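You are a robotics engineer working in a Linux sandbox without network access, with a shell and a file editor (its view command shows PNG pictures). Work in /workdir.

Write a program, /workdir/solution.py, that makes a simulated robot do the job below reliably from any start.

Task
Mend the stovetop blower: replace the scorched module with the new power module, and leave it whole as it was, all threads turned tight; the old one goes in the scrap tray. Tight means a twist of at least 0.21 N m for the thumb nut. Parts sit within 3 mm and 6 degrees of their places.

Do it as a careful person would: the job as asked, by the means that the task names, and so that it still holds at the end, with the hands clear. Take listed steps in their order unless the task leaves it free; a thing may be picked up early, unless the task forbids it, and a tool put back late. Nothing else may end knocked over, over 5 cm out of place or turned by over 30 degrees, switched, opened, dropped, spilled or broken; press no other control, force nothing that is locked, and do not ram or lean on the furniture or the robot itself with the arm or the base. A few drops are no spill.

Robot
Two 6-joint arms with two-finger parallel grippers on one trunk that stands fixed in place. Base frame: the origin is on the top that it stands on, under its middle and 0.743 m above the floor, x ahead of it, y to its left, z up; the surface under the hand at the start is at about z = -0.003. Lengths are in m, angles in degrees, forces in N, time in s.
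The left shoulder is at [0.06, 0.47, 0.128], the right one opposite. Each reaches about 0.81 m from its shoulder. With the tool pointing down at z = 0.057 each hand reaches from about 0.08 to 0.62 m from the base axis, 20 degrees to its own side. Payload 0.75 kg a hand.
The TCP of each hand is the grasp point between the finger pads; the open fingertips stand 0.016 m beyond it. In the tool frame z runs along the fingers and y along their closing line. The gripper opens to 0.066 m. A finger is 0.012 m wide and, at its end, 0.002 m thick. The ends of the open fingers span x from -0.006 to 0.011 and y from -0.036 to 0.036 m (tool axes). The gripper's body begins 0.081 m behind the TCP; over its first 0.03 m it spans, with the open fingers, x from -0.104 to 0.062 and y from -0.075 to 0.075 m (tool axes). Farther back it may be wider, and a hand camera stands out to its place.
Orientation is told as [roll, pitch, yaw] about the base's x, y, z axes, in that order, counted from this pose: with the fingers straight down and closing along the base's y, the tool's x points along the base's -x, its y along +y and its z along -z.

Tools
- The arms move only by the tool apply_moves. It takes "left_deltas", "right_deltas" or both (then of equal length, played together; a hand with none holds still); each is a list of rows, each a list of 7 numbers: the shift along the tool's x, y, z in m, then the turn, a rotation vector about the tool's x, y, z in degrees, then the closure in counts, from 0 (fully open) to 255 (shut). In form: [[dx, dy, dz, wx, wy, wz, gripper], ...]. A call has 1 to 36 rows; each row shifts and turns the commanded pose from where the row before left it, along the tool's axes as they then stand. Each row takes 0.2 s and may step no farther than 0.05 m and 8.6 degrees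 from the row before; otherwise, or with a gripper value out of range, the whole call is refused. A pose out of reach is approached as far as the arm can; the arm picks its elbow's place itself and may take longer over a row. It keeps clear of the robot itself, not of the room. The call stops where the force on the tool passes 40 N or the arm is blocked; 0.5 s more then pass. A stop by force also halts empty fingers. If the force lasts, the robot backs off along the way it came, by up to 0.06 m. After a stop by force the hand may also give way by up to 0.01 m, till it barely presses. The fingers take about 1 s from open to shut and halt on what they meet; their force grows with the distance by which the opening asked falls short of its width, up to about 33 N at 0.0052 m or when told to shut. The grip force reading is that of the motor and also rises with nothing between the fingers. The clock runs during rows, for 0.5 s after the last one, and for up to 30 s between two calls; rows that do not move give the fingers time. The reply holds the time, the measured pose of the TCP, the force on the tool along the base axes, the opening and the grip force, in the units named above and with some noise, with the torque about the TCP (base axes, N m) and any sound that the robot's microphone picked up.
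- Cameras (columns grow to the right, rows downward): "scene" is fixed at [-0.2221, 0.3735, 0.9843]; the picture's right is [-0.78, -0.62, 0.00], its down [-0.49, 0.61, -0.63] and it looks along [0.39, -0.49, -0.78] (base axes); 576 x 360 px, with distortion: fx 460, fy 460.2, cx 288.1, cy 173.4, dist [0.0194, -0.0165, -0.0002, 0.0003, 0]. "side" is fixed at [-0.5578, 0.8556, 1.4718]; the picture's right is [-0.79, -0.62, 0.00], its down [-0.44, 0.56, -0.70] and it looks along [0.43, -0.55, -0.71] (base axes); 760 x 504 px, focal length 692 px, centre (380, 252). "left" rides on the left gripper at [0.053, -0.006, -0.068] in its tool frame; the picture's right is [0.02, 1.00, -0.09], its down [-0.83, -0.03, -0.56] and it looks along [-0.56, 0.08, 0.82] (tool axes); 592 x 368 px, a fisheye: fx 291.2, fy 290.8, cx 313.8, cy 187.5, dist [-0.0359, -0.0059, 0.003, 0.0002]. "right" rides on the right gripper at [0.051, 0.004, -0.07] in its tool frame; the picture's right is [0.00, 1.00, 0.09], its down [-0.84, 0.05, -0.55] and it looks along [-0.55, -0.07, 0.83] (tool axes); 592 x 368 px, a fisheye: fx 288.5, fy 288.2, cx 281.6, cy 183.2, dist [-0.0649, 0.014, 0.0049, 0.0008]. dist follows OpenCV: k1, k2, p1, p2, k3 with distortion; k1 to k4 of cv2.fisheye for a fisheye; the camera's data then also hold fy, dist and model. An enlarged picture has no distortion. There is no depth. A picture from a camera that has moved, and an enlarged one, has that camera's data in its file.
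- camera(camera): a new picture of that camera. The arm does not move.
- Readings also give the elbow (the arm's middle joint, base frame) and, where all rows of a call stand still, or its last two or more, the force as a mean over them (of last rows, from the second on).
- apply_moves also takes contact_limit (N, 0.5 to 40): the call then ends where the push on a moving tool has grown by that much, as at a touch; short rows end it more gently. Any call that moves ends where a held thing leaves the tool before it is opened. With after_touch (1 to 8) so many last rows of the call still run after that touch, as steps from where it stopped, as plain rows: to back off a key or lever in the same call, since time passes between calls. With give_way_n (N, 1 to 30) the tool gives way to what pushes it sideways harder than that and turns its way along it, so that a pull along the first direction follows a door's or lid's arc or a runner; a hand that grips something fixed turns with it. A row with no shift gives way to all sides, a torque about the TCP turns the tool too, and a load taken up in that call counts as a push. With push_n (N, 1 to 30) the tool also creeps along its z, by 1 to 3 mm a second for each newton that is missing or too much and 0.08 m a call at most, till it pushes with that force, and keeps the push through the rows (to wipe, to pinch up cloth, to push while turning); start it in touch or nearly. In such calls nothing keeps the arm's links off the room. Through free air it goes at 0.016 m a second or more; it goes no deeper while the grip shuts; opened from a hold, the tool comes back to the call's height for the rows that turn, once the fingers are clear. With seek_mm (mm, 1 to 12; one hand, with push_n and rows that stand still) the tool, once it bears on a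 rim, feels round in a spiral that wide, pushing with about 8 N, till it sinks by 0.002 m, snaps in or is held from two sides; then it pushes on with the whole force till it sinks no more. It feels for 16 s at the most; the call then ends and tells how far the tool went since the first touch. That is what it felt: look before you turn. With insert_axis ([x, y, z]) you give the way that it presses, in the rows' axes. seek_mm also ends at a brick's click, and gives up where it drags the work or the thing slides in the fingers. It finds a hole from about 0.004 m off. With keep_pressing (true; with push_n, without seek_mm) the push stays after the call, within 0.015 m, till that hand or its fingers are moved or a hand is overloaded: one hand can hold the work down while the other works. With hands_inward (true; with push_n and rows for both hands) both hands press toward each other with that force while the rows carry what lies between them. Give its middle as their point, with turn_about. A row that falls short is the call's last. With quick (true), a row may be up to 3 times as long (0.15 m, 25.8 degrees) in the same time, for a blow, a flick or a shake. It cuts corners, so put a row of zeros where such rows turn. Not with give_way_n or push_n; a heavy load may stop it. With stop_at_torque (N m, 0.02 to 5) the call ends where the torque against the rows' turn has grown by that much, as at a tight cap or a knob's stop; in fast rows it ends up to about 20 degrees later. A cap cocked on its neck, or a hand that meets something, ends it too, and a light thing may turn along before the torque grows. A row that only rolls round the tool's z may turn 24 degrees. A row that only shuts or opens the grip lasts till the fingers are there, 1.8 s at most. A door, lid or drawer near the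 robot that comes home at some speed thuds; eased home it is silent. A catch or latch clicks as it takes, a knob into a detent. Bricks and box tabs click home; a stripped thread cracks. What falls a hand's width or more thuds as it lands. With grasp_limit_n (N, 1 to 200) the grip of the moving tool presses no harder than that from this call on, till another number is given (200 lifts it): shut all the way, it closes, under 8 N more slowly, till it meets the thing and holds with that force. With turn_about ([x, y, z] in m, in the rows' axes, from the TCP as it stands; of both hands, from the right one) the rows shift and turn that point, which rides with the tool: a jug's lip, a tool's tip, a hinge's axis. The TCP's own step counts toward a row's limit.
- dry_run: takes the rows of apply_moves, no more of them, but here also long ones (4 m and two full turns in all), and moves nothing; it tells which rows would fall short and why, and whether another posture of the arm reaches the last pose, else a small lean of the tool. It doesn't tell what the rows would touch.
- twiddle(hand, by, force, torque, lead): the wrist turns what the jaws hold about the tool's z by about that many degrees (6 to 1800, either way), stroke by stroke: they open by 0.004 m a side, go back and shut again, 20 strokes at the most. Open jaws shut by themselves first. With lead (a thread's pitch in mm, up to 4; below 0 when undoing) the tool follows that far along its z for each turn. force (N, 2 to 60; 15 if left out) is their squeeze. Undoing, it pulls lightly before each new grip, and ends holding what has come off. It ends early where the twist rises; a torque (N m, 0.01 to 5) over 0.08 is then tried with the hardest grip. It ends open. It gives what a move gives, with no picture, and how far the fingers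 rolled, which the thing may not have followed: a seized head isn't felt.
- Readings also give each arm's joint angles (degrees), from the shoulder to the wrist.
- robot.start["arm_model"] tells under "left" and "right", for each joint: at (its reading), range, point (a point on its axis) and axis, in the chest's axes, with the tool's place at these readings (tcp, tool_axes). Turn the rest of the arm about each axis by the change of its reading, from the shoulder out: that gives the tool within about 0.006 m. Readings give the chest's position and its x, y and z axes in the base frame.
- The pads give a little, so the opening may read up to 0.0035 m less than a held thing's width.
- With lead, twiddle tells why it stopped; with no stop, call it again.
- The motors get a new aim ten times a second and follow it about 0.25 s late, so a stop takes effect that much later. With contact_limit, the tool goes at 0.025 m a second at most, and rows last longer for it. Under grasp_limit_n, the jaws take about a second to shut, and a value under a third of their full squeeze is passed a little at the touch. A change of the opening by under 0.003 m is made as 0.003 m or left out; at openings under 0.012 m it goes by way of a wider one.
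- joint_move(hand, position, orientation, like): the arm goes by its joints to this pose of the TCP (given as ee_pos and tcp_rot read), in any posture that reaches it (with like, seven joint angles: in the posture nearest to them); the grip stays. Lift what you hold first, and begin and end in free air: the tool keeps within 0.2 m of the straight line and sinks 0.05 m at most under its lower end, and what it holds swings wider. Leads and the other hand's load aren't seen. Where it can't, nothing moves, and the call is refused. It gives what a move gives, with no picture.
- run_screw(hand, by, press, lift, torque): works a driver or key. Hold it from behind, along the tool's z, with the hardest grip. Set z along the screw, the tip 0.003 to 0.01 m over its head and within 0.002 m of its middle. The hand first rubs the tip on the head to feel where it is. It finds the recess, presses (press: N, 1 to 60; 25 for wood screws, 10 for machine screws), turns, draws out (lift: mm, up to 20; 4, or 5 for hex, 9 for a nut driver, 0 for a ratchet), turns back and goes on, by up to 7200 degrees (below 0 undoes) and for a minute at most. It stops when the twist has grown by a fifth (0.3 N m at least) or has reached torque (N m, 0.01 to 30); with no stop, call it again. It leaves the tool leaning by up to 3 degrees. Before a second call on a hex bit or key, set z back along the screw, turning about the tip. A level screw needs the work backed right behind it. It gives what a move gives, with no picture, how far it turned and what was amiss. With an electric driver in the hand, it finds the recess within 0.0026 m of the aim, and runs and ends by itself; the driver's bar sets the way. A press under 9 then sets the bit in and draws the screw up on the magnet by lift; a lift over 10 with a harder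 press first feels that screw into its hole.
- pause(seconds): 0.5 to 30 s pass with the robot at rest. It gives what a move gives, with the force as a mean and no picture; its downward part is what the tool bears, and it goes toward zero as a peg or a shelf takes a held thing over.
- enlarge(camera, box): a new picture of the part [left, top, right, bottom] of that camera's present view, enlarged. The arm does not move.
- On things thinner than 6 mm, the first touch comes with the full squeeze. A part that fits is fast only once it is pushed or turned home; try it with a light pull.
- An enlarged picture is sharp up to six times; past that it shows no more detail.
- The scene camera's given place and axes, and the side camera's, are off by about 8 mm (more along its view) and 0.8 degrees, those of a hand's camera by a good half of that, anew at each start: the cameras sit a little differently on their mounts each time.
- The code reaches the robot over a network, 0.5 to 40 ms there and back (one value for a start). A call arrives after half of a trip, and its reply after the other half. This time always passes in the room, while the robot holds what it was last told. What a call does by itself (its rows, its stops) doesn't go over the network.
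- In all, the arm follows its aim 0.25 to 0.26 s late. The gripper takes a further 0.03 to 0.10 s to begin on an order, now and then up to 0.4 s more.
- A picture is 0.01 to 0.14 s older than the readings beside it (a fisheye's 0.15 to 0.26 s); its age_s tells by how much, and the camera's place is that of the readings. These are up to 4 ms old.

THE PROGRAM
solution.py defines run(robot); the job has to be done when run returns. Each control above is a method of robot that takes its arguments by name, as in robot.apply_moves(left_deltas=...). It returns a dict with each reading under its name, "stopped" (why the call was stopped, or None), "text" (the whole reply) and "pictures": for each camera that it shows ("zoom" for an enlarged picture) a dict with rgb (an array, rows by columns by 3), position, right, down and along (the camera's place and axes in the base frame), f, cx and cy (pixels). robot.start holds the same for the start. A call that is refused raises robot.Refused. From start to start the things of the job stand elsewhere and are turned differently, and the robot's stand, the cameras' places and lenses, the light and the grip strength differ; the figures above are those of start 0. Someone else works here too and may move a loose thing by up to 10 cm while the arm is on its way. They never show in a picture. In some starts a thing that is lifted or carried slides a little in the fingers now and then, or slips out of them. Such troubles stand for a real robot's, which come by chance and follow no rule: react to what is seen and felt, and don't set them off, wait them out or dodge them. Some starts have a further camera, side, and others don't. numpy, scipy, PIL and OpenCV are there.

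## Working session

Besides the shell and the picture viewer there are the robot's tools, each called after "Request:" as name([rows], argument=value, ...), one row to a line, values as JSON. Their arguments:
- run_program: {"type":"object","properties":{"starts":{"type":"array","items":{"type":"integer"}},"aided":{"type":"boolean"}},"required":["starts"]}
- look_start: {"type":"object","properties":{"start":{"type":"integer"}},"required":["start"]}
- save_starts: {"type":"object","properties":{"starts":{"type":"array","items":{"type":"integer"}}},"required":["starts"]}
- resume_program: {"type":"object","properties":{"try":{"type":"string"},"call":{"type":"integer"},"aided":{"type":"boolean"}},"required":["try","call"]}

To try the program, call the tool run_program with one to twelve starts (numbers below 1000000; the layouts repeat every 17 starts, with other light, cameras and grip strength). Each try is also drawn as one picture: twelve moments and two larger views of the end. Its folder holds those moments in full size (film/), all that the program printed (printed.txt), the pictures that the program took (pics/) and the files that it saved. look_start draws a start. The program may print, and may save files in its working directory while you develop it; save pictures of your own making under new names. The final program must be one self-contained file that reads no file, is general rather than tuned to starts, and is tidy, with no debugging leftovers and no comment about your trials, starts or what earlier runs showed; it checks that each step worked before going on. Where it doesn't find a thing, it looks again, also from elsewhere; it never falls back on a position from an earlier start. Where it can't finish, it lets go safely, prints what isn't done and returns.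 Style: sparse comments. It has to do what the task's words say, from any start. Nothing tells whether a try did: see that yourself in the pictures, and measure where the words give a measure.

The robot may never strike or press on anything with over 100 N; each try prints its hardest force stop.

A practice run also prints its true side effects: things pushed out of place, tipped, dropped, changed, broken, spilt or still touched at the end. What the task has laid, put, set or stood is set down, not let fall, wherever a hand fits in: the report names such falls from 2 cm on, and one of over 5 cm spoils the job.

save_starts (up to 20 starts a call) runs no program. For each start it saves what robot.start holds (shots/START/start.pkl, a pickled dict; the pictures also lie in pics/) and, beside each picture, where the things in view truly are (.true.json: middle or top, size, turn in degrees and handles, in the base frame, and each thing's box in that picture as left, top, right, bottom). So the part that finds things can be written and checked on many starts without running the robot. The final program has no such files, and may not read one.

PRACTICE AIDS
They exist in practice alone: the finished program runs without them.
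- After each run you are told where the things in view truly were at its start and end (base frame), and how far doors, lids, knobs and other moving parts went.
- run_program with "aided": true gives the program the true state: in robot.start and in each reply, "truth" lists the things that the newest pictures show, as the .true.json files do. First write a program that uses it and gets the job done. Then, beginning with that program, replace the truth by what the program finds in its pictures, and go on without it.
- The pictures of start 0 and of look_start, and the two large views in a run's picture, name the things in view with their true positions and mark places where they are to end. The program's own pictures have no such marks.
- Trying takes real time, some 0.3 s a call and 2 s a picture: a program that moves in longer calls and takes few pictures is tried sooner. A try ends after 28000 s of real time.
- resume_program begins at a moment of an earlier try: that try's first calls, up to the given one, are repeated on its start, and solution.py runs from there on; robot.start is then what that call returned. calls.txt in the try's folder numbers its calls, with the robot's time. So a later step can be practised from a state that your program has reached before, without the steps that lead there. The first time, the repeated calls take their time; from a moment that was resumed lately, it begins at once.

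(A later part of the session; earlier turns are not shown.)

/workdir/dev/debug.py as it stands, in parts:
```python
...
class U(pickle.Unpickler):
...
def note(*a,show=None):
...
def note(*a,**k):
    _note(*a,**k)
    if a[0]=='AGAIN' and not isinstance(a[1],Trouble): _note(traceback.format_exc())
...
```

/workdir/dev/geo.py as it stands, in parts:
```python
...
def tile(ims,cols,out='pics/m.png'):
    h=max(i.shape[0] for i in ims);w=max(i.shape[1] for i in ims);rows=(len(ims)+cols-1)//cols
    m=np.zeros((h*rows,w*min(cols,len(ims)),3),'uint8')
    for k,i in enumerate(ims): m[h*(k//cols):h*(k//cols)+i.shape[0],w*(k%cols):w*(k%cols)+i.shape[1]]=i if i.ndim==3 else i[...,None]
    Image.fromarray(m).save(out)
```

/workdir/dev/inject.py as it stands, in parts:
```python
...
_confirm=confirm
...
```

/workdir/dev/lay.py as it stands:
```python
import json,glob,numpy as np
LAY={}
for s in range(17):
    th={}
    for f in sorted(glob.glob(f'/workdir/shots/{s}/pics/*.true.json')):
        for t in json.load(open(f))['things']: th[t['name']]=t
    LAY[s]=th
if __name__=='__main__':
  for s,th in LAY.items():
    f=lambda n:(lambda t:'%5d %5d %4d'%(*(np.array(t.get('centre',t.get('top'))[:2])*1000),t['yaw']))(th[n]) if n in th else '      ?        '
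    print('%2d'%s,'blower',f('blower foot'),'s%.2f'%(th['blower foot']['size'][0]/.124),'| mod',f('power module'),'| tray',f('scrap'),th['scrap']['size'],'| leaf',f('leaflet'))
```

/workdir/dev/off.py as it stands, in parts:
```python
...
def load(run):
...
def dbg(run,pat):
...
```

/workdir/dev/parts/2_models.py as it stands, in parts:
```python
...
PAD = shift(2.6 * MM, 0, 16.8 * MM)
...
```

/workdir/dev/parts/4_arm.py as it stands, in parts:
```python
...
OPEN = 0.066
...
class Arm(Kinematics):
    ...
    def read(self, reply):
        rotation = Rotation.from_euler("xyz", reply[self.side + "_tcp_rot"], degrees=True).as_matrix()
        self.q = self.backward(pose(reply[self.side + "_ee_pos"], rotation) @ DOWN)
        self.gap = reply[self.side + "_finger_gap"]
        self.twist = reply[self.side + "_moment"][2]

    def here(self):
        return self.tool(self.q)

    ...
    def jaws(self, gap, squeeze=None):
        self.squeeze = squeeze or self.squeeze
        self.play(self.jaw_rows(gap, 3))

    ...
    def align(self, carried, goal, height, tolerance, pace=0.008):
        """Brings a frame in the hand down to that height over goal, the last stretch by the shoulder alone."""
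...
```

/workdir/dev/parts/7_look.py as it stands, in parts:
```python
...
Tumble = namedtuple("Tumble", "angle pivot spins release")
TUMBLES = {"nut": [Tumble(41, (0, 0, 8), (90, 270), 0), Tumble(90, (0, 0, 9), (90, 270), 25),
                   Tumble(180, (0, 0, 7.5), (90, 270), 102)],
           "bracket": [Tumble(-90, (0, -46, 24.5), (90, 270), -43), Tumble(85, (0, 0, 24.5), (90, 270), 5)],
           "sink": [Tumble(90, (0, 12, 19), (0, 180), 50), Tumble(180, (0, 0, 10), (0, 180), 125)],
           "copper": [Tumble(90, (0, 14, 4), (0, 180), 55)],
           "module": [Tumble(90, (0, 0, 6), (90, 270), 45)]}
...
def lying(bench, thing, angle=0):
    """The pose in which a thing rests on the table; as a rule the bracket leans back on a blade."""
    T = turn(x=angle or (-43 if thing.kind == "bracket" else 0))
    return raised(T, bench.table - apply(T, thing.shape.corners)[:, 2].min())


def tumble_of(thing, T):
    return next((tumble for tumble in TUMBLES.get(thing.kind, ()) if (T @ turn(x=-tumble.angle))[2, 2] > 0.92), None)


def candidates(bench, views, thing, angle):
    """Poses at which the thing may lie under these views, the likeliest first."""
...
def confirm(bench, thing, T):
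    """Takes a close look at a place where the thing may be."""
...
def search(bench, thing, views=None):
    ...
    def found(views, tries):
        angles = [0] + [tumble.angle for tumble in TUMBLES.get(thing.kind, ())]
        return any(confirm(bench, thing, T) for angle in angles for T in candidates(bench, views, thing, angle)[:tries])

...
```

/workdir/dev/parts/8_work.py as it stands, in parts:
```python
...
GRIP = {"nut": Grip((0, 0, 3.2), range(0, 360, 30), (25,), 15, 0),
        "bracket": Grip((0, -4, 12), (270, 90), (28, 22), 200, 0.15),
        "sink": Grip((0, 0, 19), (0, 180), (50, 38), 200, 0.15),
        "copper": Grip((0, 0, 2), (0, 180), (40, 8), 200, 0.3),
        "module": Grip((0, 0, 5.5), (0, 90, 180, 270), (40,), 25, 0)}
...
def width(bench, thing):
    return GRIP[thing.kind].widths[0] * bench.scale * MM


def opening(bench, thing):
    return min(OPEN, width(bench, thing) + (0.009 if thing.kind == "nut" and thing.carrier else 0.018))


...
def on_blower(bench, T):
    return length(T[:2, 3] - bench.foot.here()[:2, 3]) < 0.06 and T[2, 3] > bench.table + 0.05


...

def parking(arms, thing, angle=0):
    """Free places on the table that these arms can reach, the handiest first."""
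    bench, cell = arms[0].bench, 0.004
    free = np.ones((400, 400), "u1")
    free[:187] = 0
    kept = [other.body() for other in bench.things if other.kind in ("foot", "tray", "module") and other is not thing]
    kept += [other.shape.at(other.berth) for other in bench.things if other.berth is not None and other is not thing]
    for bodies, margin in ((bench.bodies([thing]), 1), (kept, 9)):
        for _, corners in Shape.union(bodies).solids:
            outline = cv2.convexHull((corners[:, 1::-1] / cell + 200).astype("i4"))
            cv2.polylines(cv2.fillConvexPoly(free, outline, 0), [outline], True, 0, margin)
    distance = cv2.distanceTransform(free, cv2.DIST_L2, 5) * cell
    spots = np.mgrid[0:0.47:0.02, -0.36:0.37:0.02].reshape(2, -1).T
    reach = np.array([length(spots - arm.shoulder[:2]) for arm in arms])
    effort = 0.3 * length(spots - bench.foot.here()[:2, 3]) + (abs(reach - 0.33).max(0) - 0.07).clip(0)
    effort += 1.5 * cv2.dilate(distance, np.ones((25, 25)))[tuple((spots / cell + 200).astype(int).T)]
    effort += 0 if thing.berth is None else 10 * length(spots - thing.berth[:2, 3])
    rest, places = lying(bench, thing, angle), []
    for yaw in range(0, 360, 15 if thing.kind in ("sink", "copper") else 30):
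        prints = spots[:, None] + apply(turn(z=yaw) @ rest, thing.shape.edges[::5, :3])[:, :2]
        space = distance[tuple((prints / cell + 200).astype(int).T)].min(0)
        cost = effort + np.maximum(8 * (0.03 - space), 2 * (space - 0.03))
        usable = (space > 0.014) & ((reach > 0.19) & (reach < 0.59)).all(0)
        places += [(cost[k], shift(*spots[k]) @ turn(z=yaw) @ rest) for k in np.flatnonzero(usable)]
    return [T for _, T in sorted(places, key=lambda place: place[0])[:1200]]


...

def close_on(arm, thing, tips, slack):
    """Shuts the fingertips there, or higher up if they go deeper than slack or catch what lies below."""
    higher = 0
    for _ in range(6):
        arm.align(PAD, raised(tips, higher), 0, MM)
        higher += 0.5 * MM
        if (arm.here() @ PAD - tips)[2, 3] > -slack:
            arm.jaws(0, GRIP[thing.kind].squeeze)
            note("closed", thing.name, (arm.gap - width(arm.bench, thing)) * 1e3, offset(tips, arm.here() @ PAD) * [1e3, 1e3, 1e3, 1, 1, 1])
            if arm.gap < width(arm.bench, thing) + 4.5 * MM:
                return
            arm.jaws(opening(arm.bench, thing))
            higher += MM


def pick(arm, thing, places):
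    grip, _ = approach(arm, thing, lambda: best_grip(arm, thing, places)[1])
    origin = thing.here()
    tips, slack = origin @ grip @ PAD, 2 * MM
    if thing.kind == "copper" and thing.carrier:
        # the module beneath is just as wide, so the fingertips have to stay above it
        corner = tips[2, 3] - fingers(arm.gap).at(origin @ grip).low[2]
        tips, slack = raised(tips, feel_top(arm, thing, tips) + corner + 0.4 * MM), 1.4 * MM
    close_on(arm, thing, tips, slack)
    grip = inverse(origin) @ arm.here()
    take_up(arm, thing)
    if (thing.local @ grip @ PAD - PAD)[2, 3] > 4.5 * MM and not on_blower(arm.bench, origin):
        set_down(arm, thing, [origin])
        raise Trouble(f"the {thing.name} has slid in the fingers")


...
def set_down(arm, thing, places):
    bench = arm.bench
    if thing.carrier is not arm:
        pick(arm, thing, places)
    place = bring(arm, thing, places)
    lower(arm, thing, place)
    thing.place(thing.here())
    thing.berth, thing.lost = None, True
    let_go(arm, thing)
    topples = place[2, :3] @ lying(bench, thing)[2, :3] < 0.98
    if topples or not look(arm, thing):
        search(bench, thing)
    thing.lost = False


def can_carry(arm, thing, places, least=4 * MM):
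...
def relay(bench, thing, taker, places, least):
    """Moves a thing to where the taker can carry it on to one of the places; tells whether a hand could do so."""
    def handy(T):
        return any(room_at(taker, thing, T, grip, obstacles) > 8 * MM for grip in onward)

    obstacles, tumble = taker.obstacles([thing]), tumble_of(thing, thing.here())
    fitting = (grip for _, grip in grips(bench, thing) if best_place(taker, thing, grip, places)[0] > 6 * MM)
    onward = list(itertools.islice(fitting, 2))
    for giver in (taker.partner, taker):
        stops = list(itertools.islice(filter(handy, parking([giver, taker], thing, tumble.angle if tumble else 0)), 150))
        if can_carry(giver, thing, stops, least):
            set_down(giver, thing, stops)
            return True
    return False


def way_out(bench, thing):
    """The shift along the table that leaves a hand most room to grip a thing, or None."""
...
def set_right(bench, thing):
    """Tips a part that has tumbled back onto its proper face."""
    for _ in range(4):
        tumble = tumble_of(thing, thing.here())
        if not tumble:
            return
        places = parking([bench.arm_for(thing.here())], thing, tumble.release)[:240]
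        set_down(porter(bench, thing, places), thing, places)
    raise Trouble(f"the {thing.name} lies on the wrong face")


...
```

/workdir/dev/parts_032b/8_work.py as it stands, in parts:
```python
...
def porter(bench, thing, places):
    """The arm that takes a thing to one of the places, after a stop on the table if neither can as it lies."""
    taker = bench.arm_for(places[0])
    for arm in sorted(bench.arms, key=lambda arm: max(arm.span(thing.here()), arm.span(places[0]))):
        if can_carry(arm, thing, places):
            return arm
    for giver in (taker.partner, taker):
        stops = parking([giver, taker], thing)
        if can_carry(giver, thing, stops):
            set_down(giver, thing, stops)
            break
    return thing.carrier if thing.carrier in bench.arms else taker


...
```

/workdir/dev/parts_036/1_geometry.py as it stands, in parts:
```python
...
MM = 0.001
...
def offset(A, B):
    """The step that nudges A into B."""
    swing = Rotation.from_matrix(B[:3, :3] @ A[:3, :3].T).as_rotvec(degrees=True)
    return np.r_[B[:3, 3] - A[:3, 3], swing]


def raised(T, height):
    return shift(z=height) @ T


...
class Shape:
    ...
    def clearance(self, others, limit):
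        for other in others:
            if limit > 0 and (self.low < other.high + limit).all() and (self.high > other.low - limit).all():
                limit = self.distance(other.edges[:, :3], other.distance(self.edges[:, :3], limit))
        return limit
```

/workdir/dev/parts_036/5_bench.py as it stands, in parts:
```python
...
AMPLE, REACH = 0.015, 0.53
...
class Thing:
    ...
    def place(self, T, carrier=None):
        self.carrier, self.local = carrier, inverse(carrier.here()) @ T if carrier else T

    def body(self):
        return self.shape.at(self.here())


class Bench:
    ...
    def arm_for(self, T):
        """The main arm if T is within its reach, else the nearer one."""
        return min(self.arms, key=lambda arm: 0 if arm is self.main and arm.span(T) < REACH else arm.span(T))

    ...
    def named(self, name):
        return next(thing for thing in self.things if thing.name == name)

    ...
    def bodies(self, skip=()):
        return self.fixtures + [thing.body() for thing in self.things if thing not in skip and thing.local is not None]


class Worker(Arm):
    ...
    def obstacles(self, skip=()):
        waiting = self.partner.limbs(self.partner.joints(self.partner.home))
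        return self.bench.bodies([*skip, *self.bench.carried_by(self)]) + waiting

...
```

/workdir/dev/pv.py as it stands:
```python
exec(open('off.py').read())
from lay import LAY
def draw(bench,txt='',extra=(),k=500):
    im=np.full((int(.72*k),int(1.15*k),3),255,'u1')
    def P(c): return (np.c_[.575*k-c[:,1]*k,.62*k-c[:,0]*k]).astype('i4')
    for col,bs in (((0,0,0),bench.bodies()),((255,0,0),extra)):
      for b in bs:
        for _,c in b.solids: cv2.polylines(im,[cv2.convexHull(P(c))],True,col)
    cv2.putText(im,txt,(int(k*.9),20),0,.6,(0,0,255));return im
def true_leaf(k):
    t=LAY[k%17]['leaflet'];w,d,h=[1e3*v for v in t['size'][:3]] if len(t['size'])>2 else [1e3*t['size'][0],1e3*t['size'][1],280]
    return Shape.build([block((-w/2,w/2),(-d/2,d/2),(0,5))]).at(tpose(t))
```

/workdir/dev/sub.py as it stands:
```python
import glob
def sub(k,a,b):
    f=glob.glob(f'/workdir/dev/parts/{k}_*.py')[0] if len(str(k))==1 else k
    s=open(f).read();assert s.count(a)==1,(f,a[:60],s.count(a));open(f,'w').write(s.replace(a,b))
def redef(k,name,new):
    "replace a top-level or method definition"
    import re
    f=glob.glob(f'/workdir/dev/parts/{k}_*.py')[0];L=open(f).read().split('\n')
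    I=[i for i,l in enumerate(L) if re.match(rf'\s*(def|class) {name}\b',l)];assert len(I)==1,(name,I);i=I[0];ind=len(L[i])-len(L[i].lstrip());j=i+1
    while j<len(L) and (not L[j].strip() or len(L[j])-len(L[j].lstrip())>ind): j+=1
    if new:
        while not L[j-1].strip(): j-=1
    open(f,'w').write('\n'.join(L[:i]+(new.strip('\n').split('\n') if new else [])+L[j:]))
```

```bash
cd /workdir; for s in 26 31 32; do rm runs/039_start$s/dbg/*.pkl; done; rm runs/039*/dbg/*_misfit.pkl runs/039*/dbg/*_calib.pkl; du -sh .; cd dev; python3 - <<'E'
from sub import *
redef(8,'close_on','''def close_on(arm, thing, tips, slack):
    """Shuts the fingertips there, or higher up if they go deeper than slack or catch what lies below."""
    def high_enough():
        return (arm.here() @ PAD - tips)[2, 3] > -slack

    higher = 0
    for _ in range(7):
        arm.align(PAD, raised(tips, higher), 0, MM)
        higher += 0.3 * slack
        if high_enough():
            arm.jaws(0, GRIP[thing.kind].squeeze)
            note("closed", thing.name, (arm.gap - width(arm.bench, thing)) * 1e3, offset(tips, arm.here() @ PAD) * [1e3, 1e3, 1e3, 1, 1, 1])
            if arm.gap > width(arm.bench, thing) + 4.5 * MM:
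                higher += MM
            elif high_enough():
                return
            arm.jaws(opening(arm.bench, thing))
''')
sub(8,'origin @ grip @ PAD, 2 * MM','origin @ grip @ PAD, 2.5 * MM')
E
cd ..; f() { grep -v "moved\|touch\|head pan" runs/039_start$1/log.txt | awk -v a=$2 -v b=$3 '$1>=a && $1<=b' | uniq -c | cut -c5-150; }; echo 25; f 25 165 180; echo 19; f 19 741 765; echo 29; f 29 650 720 | grep -v " grip "
```

```text
3.1G	.
25
  1 165 INJECT first nut [101.8 21.0 239.2] 0.00
  1 165 AGAIN injected
  1 169 confirm first nut 0.63 [120.6 19.3 151.0]
  1 169 truth True thumb nut [112.0 23.0 141.0] [26.0 26.0 15.0] mine [120.6 19.3 143.5] [0.1 0.1 -10.0]
  1 170 look blower 0.59 [0.1 0.4 0.0 -0.0 0.1 -0.0]
  1 170 misfit first nut 0.64 [23.3 -3.5 14.2 -16.1 -179.1 -0.5]
  1 171 grip first nut -1000.00
  1 171 AGAIN the hand can't get at the first nut
  1 173 confirm first nut 0.67 [120.1 18.8 151.0]
  1 173 truth True thumb nut [112.0 23.0 141.0] [26.0 26.0 15.0] mine [120.1 18.9 143.6] [0.1 0.0 -10.0]
  1 174 look blower 0.63 [-0.5 -0.4 0.5 -0.1 0.0 0.1]
  1 174 misfit first nut 0.72 [23.4 -3.7 14.2 -15.5 -178.7 -0.5]
  1 175 grip first nut -1000.00
  1 175 AGAIN the hand can't get at the first nut
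  1 177 confirm first nut 0.64 [120.6 19.4 151.1]
  1 177 truth True thumb nut [112.0 23.0 141.0] [26.0 26.0 15.0] mine [120.6 19.5 143.7] [0.1 0.1 -10.0]
  1 178 look blower 0.60 [0.6 0.6 -1.0 0.0 -0.1 0.1]
  1 178 misfit first nut 0.70 [23.2 -3.5 13.7 1.9 -179.7 -0.7]
  1 179 grip first nut -1000.00
  1 179 AGAIN the hand can't get at the first nut
19
  1 741 INJECT first nut [116.6 -4.4 180.0] 0.00
  1 741 AGAIN injected
  1 746 confirm first nut 0.28 [92.9 -18.0 164.1]
  1 746 truth False thumb nut [89.0 -14.0 159.0] [28.0 28.0 16.0] mine [118.9 -4.2 165.8] [-0.0 -0.0 10.0]
  1 754 confirm first nut 0.00 [36.8 2.5 -4.9]
  1 754 truth False blower foot [136.0 -56.0 81.0] [134.0 91.0 169.0] mine [116.6 -4.4 3.2] [0.0 0.0 10.0]
  1 756 confirm first nut 0.00 [36.8 2.5 -4.9]
  1 756 truth False blower foot [136.0 -56.0 81.0] [134.0 91.0 169.0] mine [116.6 -4.4 3.2] [0.0 0.0 10.0]
  1 759 confirm first nut 0.08 [107.4 104.7 -5.5]
  1 759 truth False blower foot [136.0 -56.0 81.0] [134.0 91.0 169.0] mine [116.6 -4.4 3.2] [0.0 0.0 10.0]
  1 762 confirm first nut 0.00 [29.8 9.5 0.1]
  1 762 truth False blower foot [136.0 -56.0 81.0] [134.0 91.0 169.0] mine [116.6 -4.4 3.2] [0.0 0.0 10.0]
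  1 764 confirm first nut 0.00 [28.8 7.5 0.1]
  1 764 truth False blower foot [136.0 -56.0 81.0] [134.0 91.0 169.0] mine [116.6 -4.4 3.2] [0.0 0.0 10.0]
29
  1 650 INJECT first nut [177.6 -204.5 133.1] 0.00
  1 650 AGAIN injected
  1 661 confirm first nut 0.69 [177.6 -204.3 8.1]
  1 664 look first nut 0.72 [0.2 -0.7 1.3 0.0 -0.0 -3.4]
  1 668 closed first nut -0.59 [-0.9 -1.0 -0.5 -0.2 -0.0 0.3]
  1 670 look first nut 0.63 [-1.1 -0.0 0.6 0.5 -0.0 -0.1]
  1 673 look first nut 0.70 [-0.1 -0.0 -0.3 -0.2 0.1 0.0]
  1 688 confirm first nut 0.67 [179.0 -201.4 8.1]
  1 688 truth True thumb nut [185.0 -205.0 6.0] [24.0 24.0 14.0] mine [179.0 -201.4 1.1] [0.0 -0.0 -10.0]
  1 691 look first nut 0.71 [-0.2 -0.8 1.5 0.0 0.0 0.3]
  1 695 closed first nut -1.29 [1.0 -1.0 -0.4 -0.1 -0.1 0.3]
  1 697 look first nut 0.65 [1.5 0.0 0.3 0.0 0.4 0.0]
  1 700 look first nut 0.68 [-0.0 0.3 0.3 -0.2 -0.0 -0.0]
  1 714 confirm first nut 0.69 [178.9 -200.5 7.9]
  1 717 look first nut 0.66 [0.1 -0.8 1.6 0.0 0.0 -2.5]
```

```bash
cd /workdir; grep -v "head pan" runs/039_start29/log.txt | awk '$1>=661 && $1<=688' | cut -c1-170; grep "closed first nut\|confirm first nut 0.[5-9]" runs/039_start29/log.txt | awk '$1>100' | cut -c1-90 | sed -n '1,14p;50,54p'; ./sh_ 4 0.6 '25:169 19:746 29:664,670,673,688 20:400 23:400' 2>&1 | tail -1; grep "confirm" runs/039_start20/log.txt | tail -3;  grep "confirm\|look power" runs/039_start23/log.txt | sed -n 2,12p
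```

```text
661 confirm first nut 0.69 [177.6 -204.3 8.1]
661 grip first nut -1000.00
661 grip first nut -1000.00
661 grip first nut -1000.00
661 grip first nut 15.00
662 grip first nut 15.00
663   moved [0.3 -0.2 0.6 1.8 -2.0 -0.3] [-0.4 0.5 -0.2] [0.3 2.8 3.1 0.0 -5.8 34.5] [-1.2 -0.6 -1.2 -1.1 -0.6 -2.1]
664 look first nut 0.72 [0.2 -0.7 1.3 0.0 -0.0 -3.4]
665   moved [1.1 1.5 0.1 -1.3 -0.8 0.1] [-0.2 0.0 -0.8] [-0.1 2.5 2.8 -0.2 -7.3 3.4] [-1.0 1.1 -1.7 1.0 0.1 -1.8]
666   moved [-0.1 0.0 1.0 -2.7 -1.3 3.6] [0.6 -0.5 -0.4] [0.0 1.0 0.0 0.0 0.0 0.0] [-1.1 0.1 -0.7 -1.7 -1.2 1.8]
667   moved [0.5 -1.0 0.7 1.6 -0.8 0.2] [-0.6 0.3 0.2] [0.0 0.9 0.0 0.0 0.0 0.0] [-0.6 -0.8 -0.1 -0.0 -2.1 2.1]
668 closed first nut -0.59 [-0.9 -1.0 -0.5 -0.2 -0.0 0.3]
669   moved [-0.3 1.7 0.1 -1.8 0.6 1.1] [0.4 -0.7 -0.9] [-0.0 -2.6 -1.7 0.0 4.3 -0.0] [-0.8 17.3 6.4 -0.9 -0.9 -1.5]
670 look first nut 0.63 [-1.1 -0.0 0.6 0.5 -0.0 -0.1]
672   moved [2.2 0.4 -1.1 0.4 1.3 0.4] [-1.0 0.7 0.3] [-0.1 7.6 9.6 0.2 -17.1 -0.2] [0.4 0.2 -2.7 -2.5 1.9 2.0]
673 look first nut 0.70 [-0.1 -0.0 -0.3 -0.2 0.1 0.0]
674   moved [3.0 1.5 -2.7 -0.7 4.1 2.2] [-1.2 0.7 0.3] [-0.1 2.4 1.5 0.0 -4.0 -0.1] [3.8 1.6 -4.9 -2.6 5.1 4.2]
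675   moved [-2.1 -1.8 4.3 2.1 -5.8 -4.5] [0.2 -0.8 -0.7] [0.0 0.7 0.0 0.0 0.0 0.0] [1.6 -1.7 -0.6 -0.5 -0.7 -0.3]
675 touch 4.38 -0.13
676   moved [-0.4 -3.0 -0.4 1.2 -0.8 -1.3] [0.4 1.1 1.7] [0.0 0.7 0.0 0.0 0.0 0.0] [1.2 -2.9 -1.0 0.7 -1.5 -1.6]
676 touch 1.98 -2.11
677   moved [-0.6 -7.5 0.4 1.2 -0.7 -2.4] [0.6 1.3 3.6] [0.0 0.7 0.0 0.0 0.0 0.0] [0.7 -7.4 -0.6 1.9 -2.2 -4.0]
677 touch 0.00 -2.11
680   moved [0.3 2.2 1.0 1.0 -0.9 -0.9] [-0.6 -0.4 -1.5] [-0.1 -4.8 -2.9 -0.1 7.6 0.1] [-0.7 18.2 7.1 0.0 -2.4 -1.2]
681   moved [-1.9 -3.3 3.9 -1.6 -0.2 -1.3] [0.3 -2.2 -0.5] [-1.4 -5.5 -14.1 -0.3 19.2 40.6] [-1.2 10.1 11.4 0.6 -2.0 -3.1]
683   moved [2.0 1.4 -3.2 2.4 1.6 -1.2] [-1.4 1.4 0.7] [-1.2 7.0 -7.3 0.1 0.3 -42.0] [1.8 2.0 6.2 -0.3 0.3 1.3]
685   moved [-0.9 1.1 -0.5 -0.8 0.1 -1.2] [0.8 0.3 -0.4] [2.4 -0.8 1.0 -0.0 -0.1 29.3] [-1.5 15.8 -1.5 0.8 0.9 -3.4]
687   moved [1.5 0.5 1.0 -2.0 -0.8 1.2] [-0.1 -0.0 -0.8] [-4.1 -3.1 13.2 0.0 -10.1 -39.7] [2.3 14.0 -0.2 -0.8 0.2 3.3]
688 confirm first nut 0.67 [179.0 -201.4 8.1]
688 truth True thumb nut [185.0 -205.0 6.0] [24.0 24.0 14.0] mine [179.0 -201.4 1.1] [0.0 -0.0 -10.0]
688 grip first nut -1000.00
688 grip first nut -1000.00
688 grip first nut -1000.00
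688 grip first nut 15.00
157 confirm first nut 0.71 [173.7 -160.5 8.1]
590 closed first nut -0.89 [-0.9 0.2 0.1 0.2 -0.2 0.2]
609 confirm first nut 0.67 [199.9 -201.3 9.1]
617 closed first nut -0.59 [-1.3 -0.7 -1.4 -0.1 0.1 0.1]
636 confirm first nut 0.68 [178.4 -200.7 7.9]
644 closed first nut -0.19 [-1.4 0.4 0.5 0.5 0.2 0.0]
661 confirm first nut 0.69 [177.6 -204.3 8.1]
668 closed first nut -0.59 [-0.9 -1.0 -0.5 -0.2 -0.0 0.3]
688 confirm first nut 0.67 [179.0 -201.4 8.1]
695 closed first nut -1.29 [1.0 -1.0 -0.4 -0.1 -0.1 0.3]
714 confirm first nut 0.69 [178.9 -200.5 7.9]
723 closed first nut -1.69 [-1.8 -1.4 -0.9 -0.1 0.1 -0.3]
742 confirm first nut 0.67 [179.9 -201.4 9.2]
751 closed first nut 0.21 [-0.2 0.5 0.3 0.4 -0.2 0.1]
1246 confirm first nut 0.65 [180.7 -202.5 9.6]
1253 closed first nut -0.59 [-0.7 -1.1 -0.9 0.1 0.3 -0.2]
1272 confirm first nut 0.69 [180.2 -202.6 8.3]
1281 closed first nut 0.21 [0.3 -1.3 -0.2 0.0 -0.1 -0.1]
1300 confirm first nut 0.67 [179.9 -203.2 7.5]
ValueError: too many values to unpack (expected 2)
518 confirm copper plate 0.62 [249.2 190.7 -1.5]
528 confirm copper plate 0.71 [249.7 192.1 -6.9]
538 confirm copper plate 0.59 [248.7 189.9 4.1]
74 confirm scrap tray 0.53 [145.0 -278.1 -2.7]
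246 confirm motor bracket 0.29 [282.6 28.8 125.0]
254 confirm motor bracket 0.29 [40.6 120.1 -6.2]
256 confirm motor bracket 0.21 [43.3 120.1 16.8]
259 confirm motor bracket 0.21 [34.8 22.4 -20.4]
262 confirm motor bracket 0.31 [24.8 105.3 -11.3]
264 confirm motor bracket 0.47 [26.7 133.1 -19.7]
314 confirm scrap tray 0.52 [145.1 -278.0 -2.3]
336 confirm scrap tray 0.56 [144.1 -275.4 -2.7]
339 look power module 0.64 [-17.6 -5.6 1.0 0.2 0.2 15.5]
341 look power module 0.86 [0.3 -0.1 0.3 -0.0 -0.0 -0.2]
```

```bash
cd /workdir; cat sh_; ./sh_ 4 0.62 25:169 19:746 20:528 23:341 29:664,670,673,688; grep -h "confirm .* nut 0.[5-9]" -A1 runs/03[69]*/log.txt | grep -c truth; for r in runs/03[69]*; do n=$(grep -c "closed .* nut" $r/log.txt); [ $n -gt 2 ] && echo $r $n $(grep "truth True thumb" $r/log.txt | sed 's/.*\[//' | awk '{printf "%s ",$3}' | cut -c1-80); done
```

```text
#!/usr/bin/env python3
# sh_ COLS SCALE RUN:glob ...
import sys,glob
sys.path.insert(0,'/workdir');from mont import mont
F=[]
for a in sys.argv[3:]:
    r,g=a.split(':');d=sorted(glob.glob('/workdir/runs/'+(r if '_' in r else '*_start'+r)))[-1]
    for x in g.split(','): F+=sorted(glob.glob(d+'/dbg/'+('%04d'%int(x) if x.isdigit() else x)+'*.jpg'))
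mont(F,'/workdir/pics/m.png',int(sys.argv[1]),float(sys.argv[2]));print(len(F))
8
42
runs/036_start38 3 10.0]
runs/039_start29 40 -10.0] -10.0] -10.0] -10.0] -10.0] -10.0] -10.0] -10.0] -10.0] -10.0] -10.0] -10
runs/039_start31 3 10.0] 10.0]
runs/039_start32 3 0.0] 10.0]
```

View /workdir/pics/m.png

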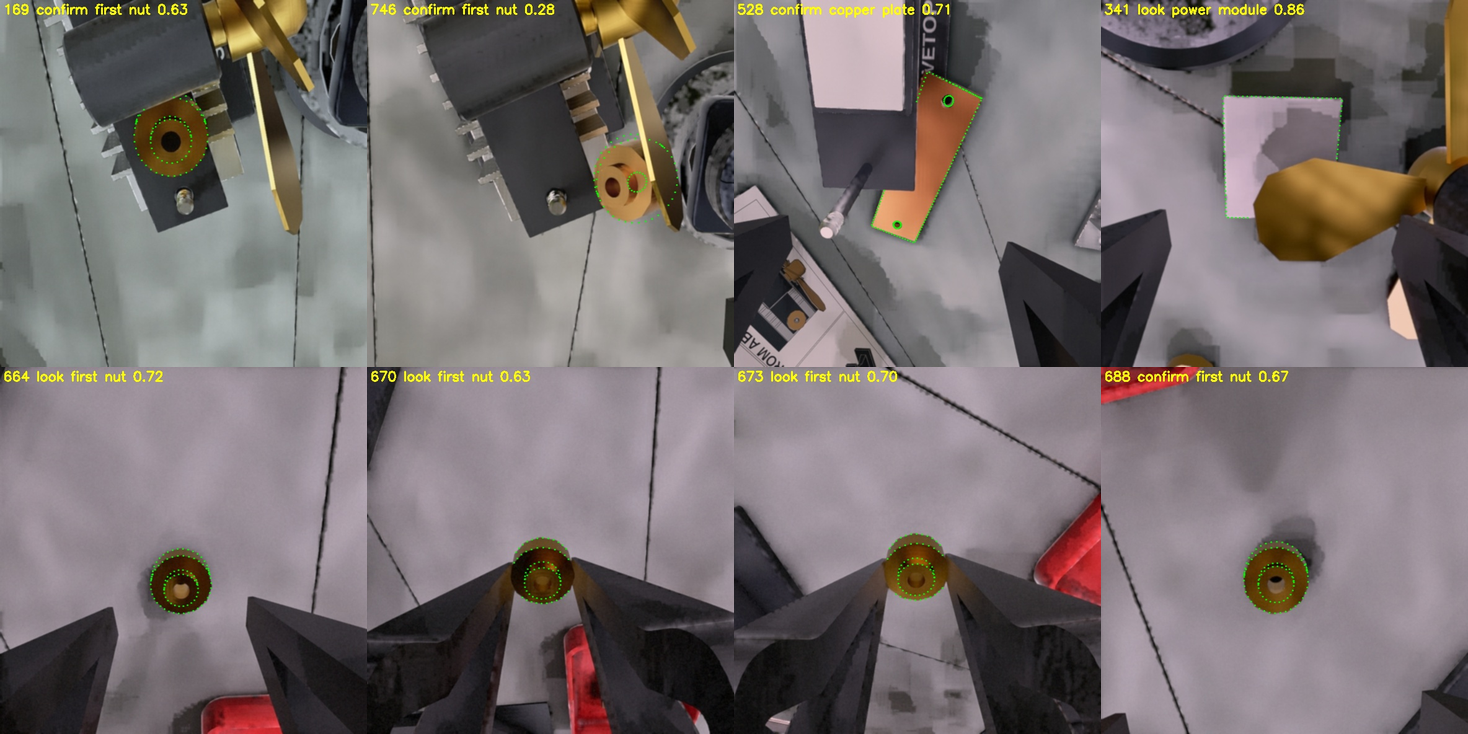

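```bash
cd /workdir/dev; python3 - <<'E'
from sub import *
sub(7,'Tumble(180, (0, 0, 7.5), (90, 270), 102)','Tumble(180, (0, 0, 7.5), range(0, 360, 30), 102)')
sub(7,'''def tumble_of(''','''def ways_of_lying(thing):
    return [0] + [tumble.angle for tumble in TUMBLES.get(thing.kind, ())]


def tumble_of(''')
sub(7,'''        angles = [0] + [tumble.angle for tumble in TUMBLES.get(thing.kind, ())]
        return any(confirm(bench, thing, T) for angle in angles for T in candidates(bench, views, thing, angle)[:tries])''',
'''        return any(confirm(bench, thing, T) for angle in ways_of_lying(thing)
                   for T in candidates(bench, views, thing, angle)[:tries])''')
sub(8,'topples = place[2, :3] @ lying(bench, thing)[2, :3] < 0.98','topples = all(place[2, :3] @ lying(bench, thing, angle)[2, :3] < 0.99 for angle in ways_of_lying(thing))')
sub(8,'''    return min(OPEN, width(bench, thing) + (0.009 if thing.kind == "nut" and thing.carrier else 0.018))''',
'''    cramped = thing.kind == "nut" and (thing.carrier or on_blower(bench, thing.here()))
    return min(OPEN, width(bench, thing) + (0.009 if cramped else 0.018))''')
E
cat > t9.py <<'E'
exec(open('pv.py').read())
def last(s):
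    L=[l for l in open(f'/workdir/runs/039_start{s}/log.txt') if '===== unload' in l];n=int(L[0].split()[0])
    return list(dbg(f'039_start{s}','%04d_step'%n))[0][1].bench
def note(*a,**k): print('   ',*a)
E
python3 - <<'E'
exec(open('t9.py').read())
ims=[]
for s in (25,29):
    b=last(s);t=b.named('first nut');t0=time.time()
    P=parking([b.arm_for(t.here())],t,102)[:240]
    print(s,[can_carry(a,t,P) for a in b.arms],[can_carry(a,t,[t.here()]) for a in b.arms],time.time()-t0)
b=last(20);t=b.named('copper plate');print(t.here(),t.body().clearance(b.bodies([t]),AMPLE),way_out(b,t));ims.append(draw(b,'20',[],650))
b=last(23);t=b.named('motor bracket');print(t.here(),t.body().low,t.body().centre);ims.append(draw(b,'23',[],650))
ims+=[cv2.imread(f'/workdir/runs/039_start23/dbg/{k}_confirm.jpg')[...,::-1] for k in('0254','0264')]
tile(ims,2)
E
grep -v "moved\|touch\|head pan" ../runs/039_start20/log.txt | sed -n '/put_on copper/,/AGAIN/p' | uniq -c | cut -c5-120 | head -20
```

```text
  1 436 ===== put_on copper plate 1040 1123
  5 436 grip copper plate -1000.00
  1 436 grip heat sink 15.00
  1 437 grip heat sink 15.00
  1 439 look heat sink 0.73 [-21.4 18.8 -0.3 0.1 0.1 15.6]
  1 439 grip heat sink 15.00
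  1 441 look heat sink 0.73 [0.2 0.3 -0.1 -0.1 0.0 0.1]
  1 445 closed heat sink -0.46 [-0.8 -0.7 -0.8 -0.2 -0.3 0.1]
  1 447 look heat sink 0.80 [-0.3 0.5 -0.3 -0.3 -0.0 -0.1]
  1 449 look heat sink 0.76 [0.0 -0.3 0.5 -0.1 0.0 -0.0]
  1 456 look heat sink 0.72 [-0.1 -0.2 -0.4 -0.3 0.2 0.0]
  5 456 grip copper plate -1000.00
  1 456 grip motor bracket 15.00
  1 457 grip motor bracket 15.00
  1 459 look motor bracket 0.61 [0.0 0.2 0.1 -0.0 0.0 -0.1]
  1 466 closed motor bracket -2.19 [0.7 0.6 -0.6 -0.1 -0.0 0.2]
  1 468 look motor bracket 0.62 [0.3 0.5 0.0 -0.2 0.2 -0.3]
  1 471 look motor bracket 0.65 [0.2 -0.2 -0.1 -0.0 -0.1 0.0]
  1 478 look motor bracket 0.64 [-0.5 0.5 0.1 0.4 0.4 0.3]
  5 478 grip copper plate -1000.00Traceback (most recent call last):
  File "<stdin>", line 4, in <module>
  File "/workdir/dev/parts/5_bench.py", line 54, in named
    return next(thing for thing in self.things if thing.name == name)
StopIteration
```

View /workdir/pics/m.png

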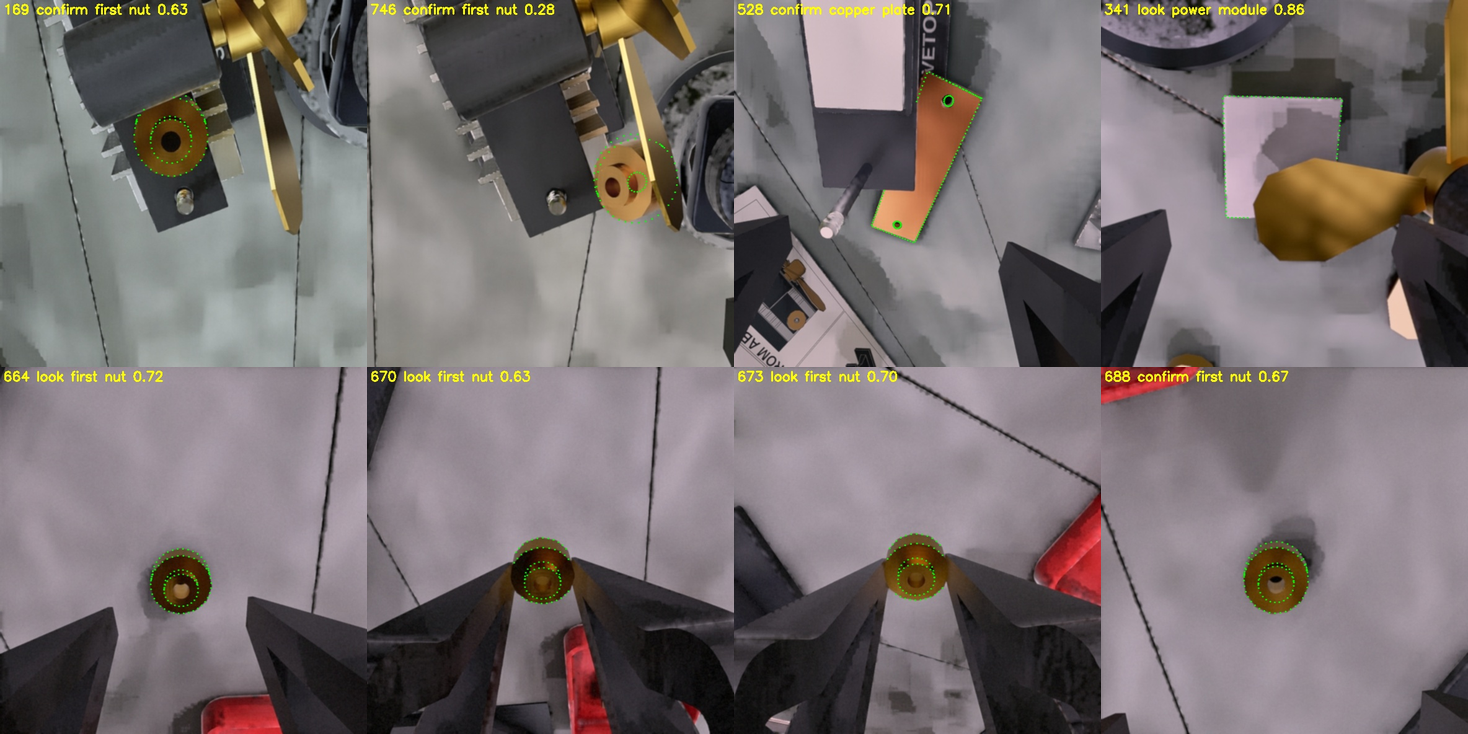

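```bash
cd /workdir/dev; python3 - <<'E'
from sub import *
sub(8,'''def parking(arms, thing, angle=0):
    """Free places on the table that these arms can reach, the handiest first."""
    bench, cell = arms[0].bench, 0.004
''','''def parking(arms, thing, tipped=False):
    """Free places on the table that these arms can reach, the handiest first, for a thing as it lies or tipped on."""
    bench, cell, tumble = arms[0].bench, 0.004, tumble_of(thing, thing.here())
    angle = 0 if not tumble else tumble.release if tipped else tumble.angle
''')
sub(8,'''    obstacles, tumble = taker.obstacles([thing]), tumble_of(thing, thing.here())
''','''    obstacles = taker.obstacles([thing])
''')
sub(8,'parking([giver, taker], thing, tumble.angle if tumble else 0)','parking([giver, taker], thing)')
sub(8,'''        tumble = tumble_of(thing, thing.here())
        if not tumble:
            return
        places = parking([bench.arm_for(thing.here())], thing, tumble.release)[:240]
''','''        if not tumble_of(thing, thing.here()):
            return
        places = parking([bench.arm_for(thing.here())], thing, tipped=True)[:240]
''')
E
cat > t9.py <<'E'
exec(open('pv.py').read())
def last(s,run='039'):
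    f=sorted(glob.glob(f'/workdir/runs/{run}_start{s}/dbg/*_confirm.pkl'))[-1]
    return U(open(f,'rb')).load()[0].bench
def note(*a,**k): print('   ',*a)
E
python3 - <<'E'
exec(open('t9.py').read())
ims=[]
for s in (25,29):
    b=last(s);t=b.named('first nut');t0=time.time()
    P=parking([b.arm_for(t.here())],t,True)[:240]
    print(s,[can_carry(a,t,P) for a in b.arms],[can_carry(a,t,[t.here()]) for a in b.arms],time.time()-t0)
b=last(20);t=b.named('copper plate');print(t.here(),t.body().clearance(b.bodies([t]),AMPLE),way_out(b,t));ims.append(draw(b,'20',[],650))
b=last(23);t=b.named('motor bracket');print(t.here(),t.body().low,t.body().centre);ims.append(draw(b,'23',[],650))
ims+=[cv2.imread(f'/workdir/runs/039_start23/dbg/{k}_confirm.jpg')[...,::-1] for k in('0254','0264')]
tile(ims,2)
E
```

```text
    grip first nut 14.468553737182972
    grip first nut 14.468553737182972
    grip first nut 14.468553737182972
    grip first nut 14.468553737182972
25 [np.True_, np.True_] [np.True_, np.True_] 0.5963776111602783
    grip first nut 1.9473383926506436
    grip first nut 12.25
    grip first nut 1.9473383926506436
    grip first nut 15.0
29 [np.False_, True] [np.False_, True] 8.475121259689331
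[[ 1.          0.          0.          0.24973741]
 [ 0.          1.          0.          0.19208543]
 [ 0.          0.          1.         -0.00515749]
 [ 0.          0.          0.          1.        ]] -0.002948753830461854 [-0.03        0.05196152  0.        ]
[[-0.84799043 -0.07586199  0.52455428  0.02673323]
 [-0.50487295 -0.18556867 -0.84301102  0.13310747]
 [ 0.16129333 -0.97969854  0.11905979 -0.01968838]
 [ 0.          0.          0.          1.        ]] [-0.02429555  0.05833965 -0.04359825] [ 0.03967797  0.11950212 -0.00343407]
```

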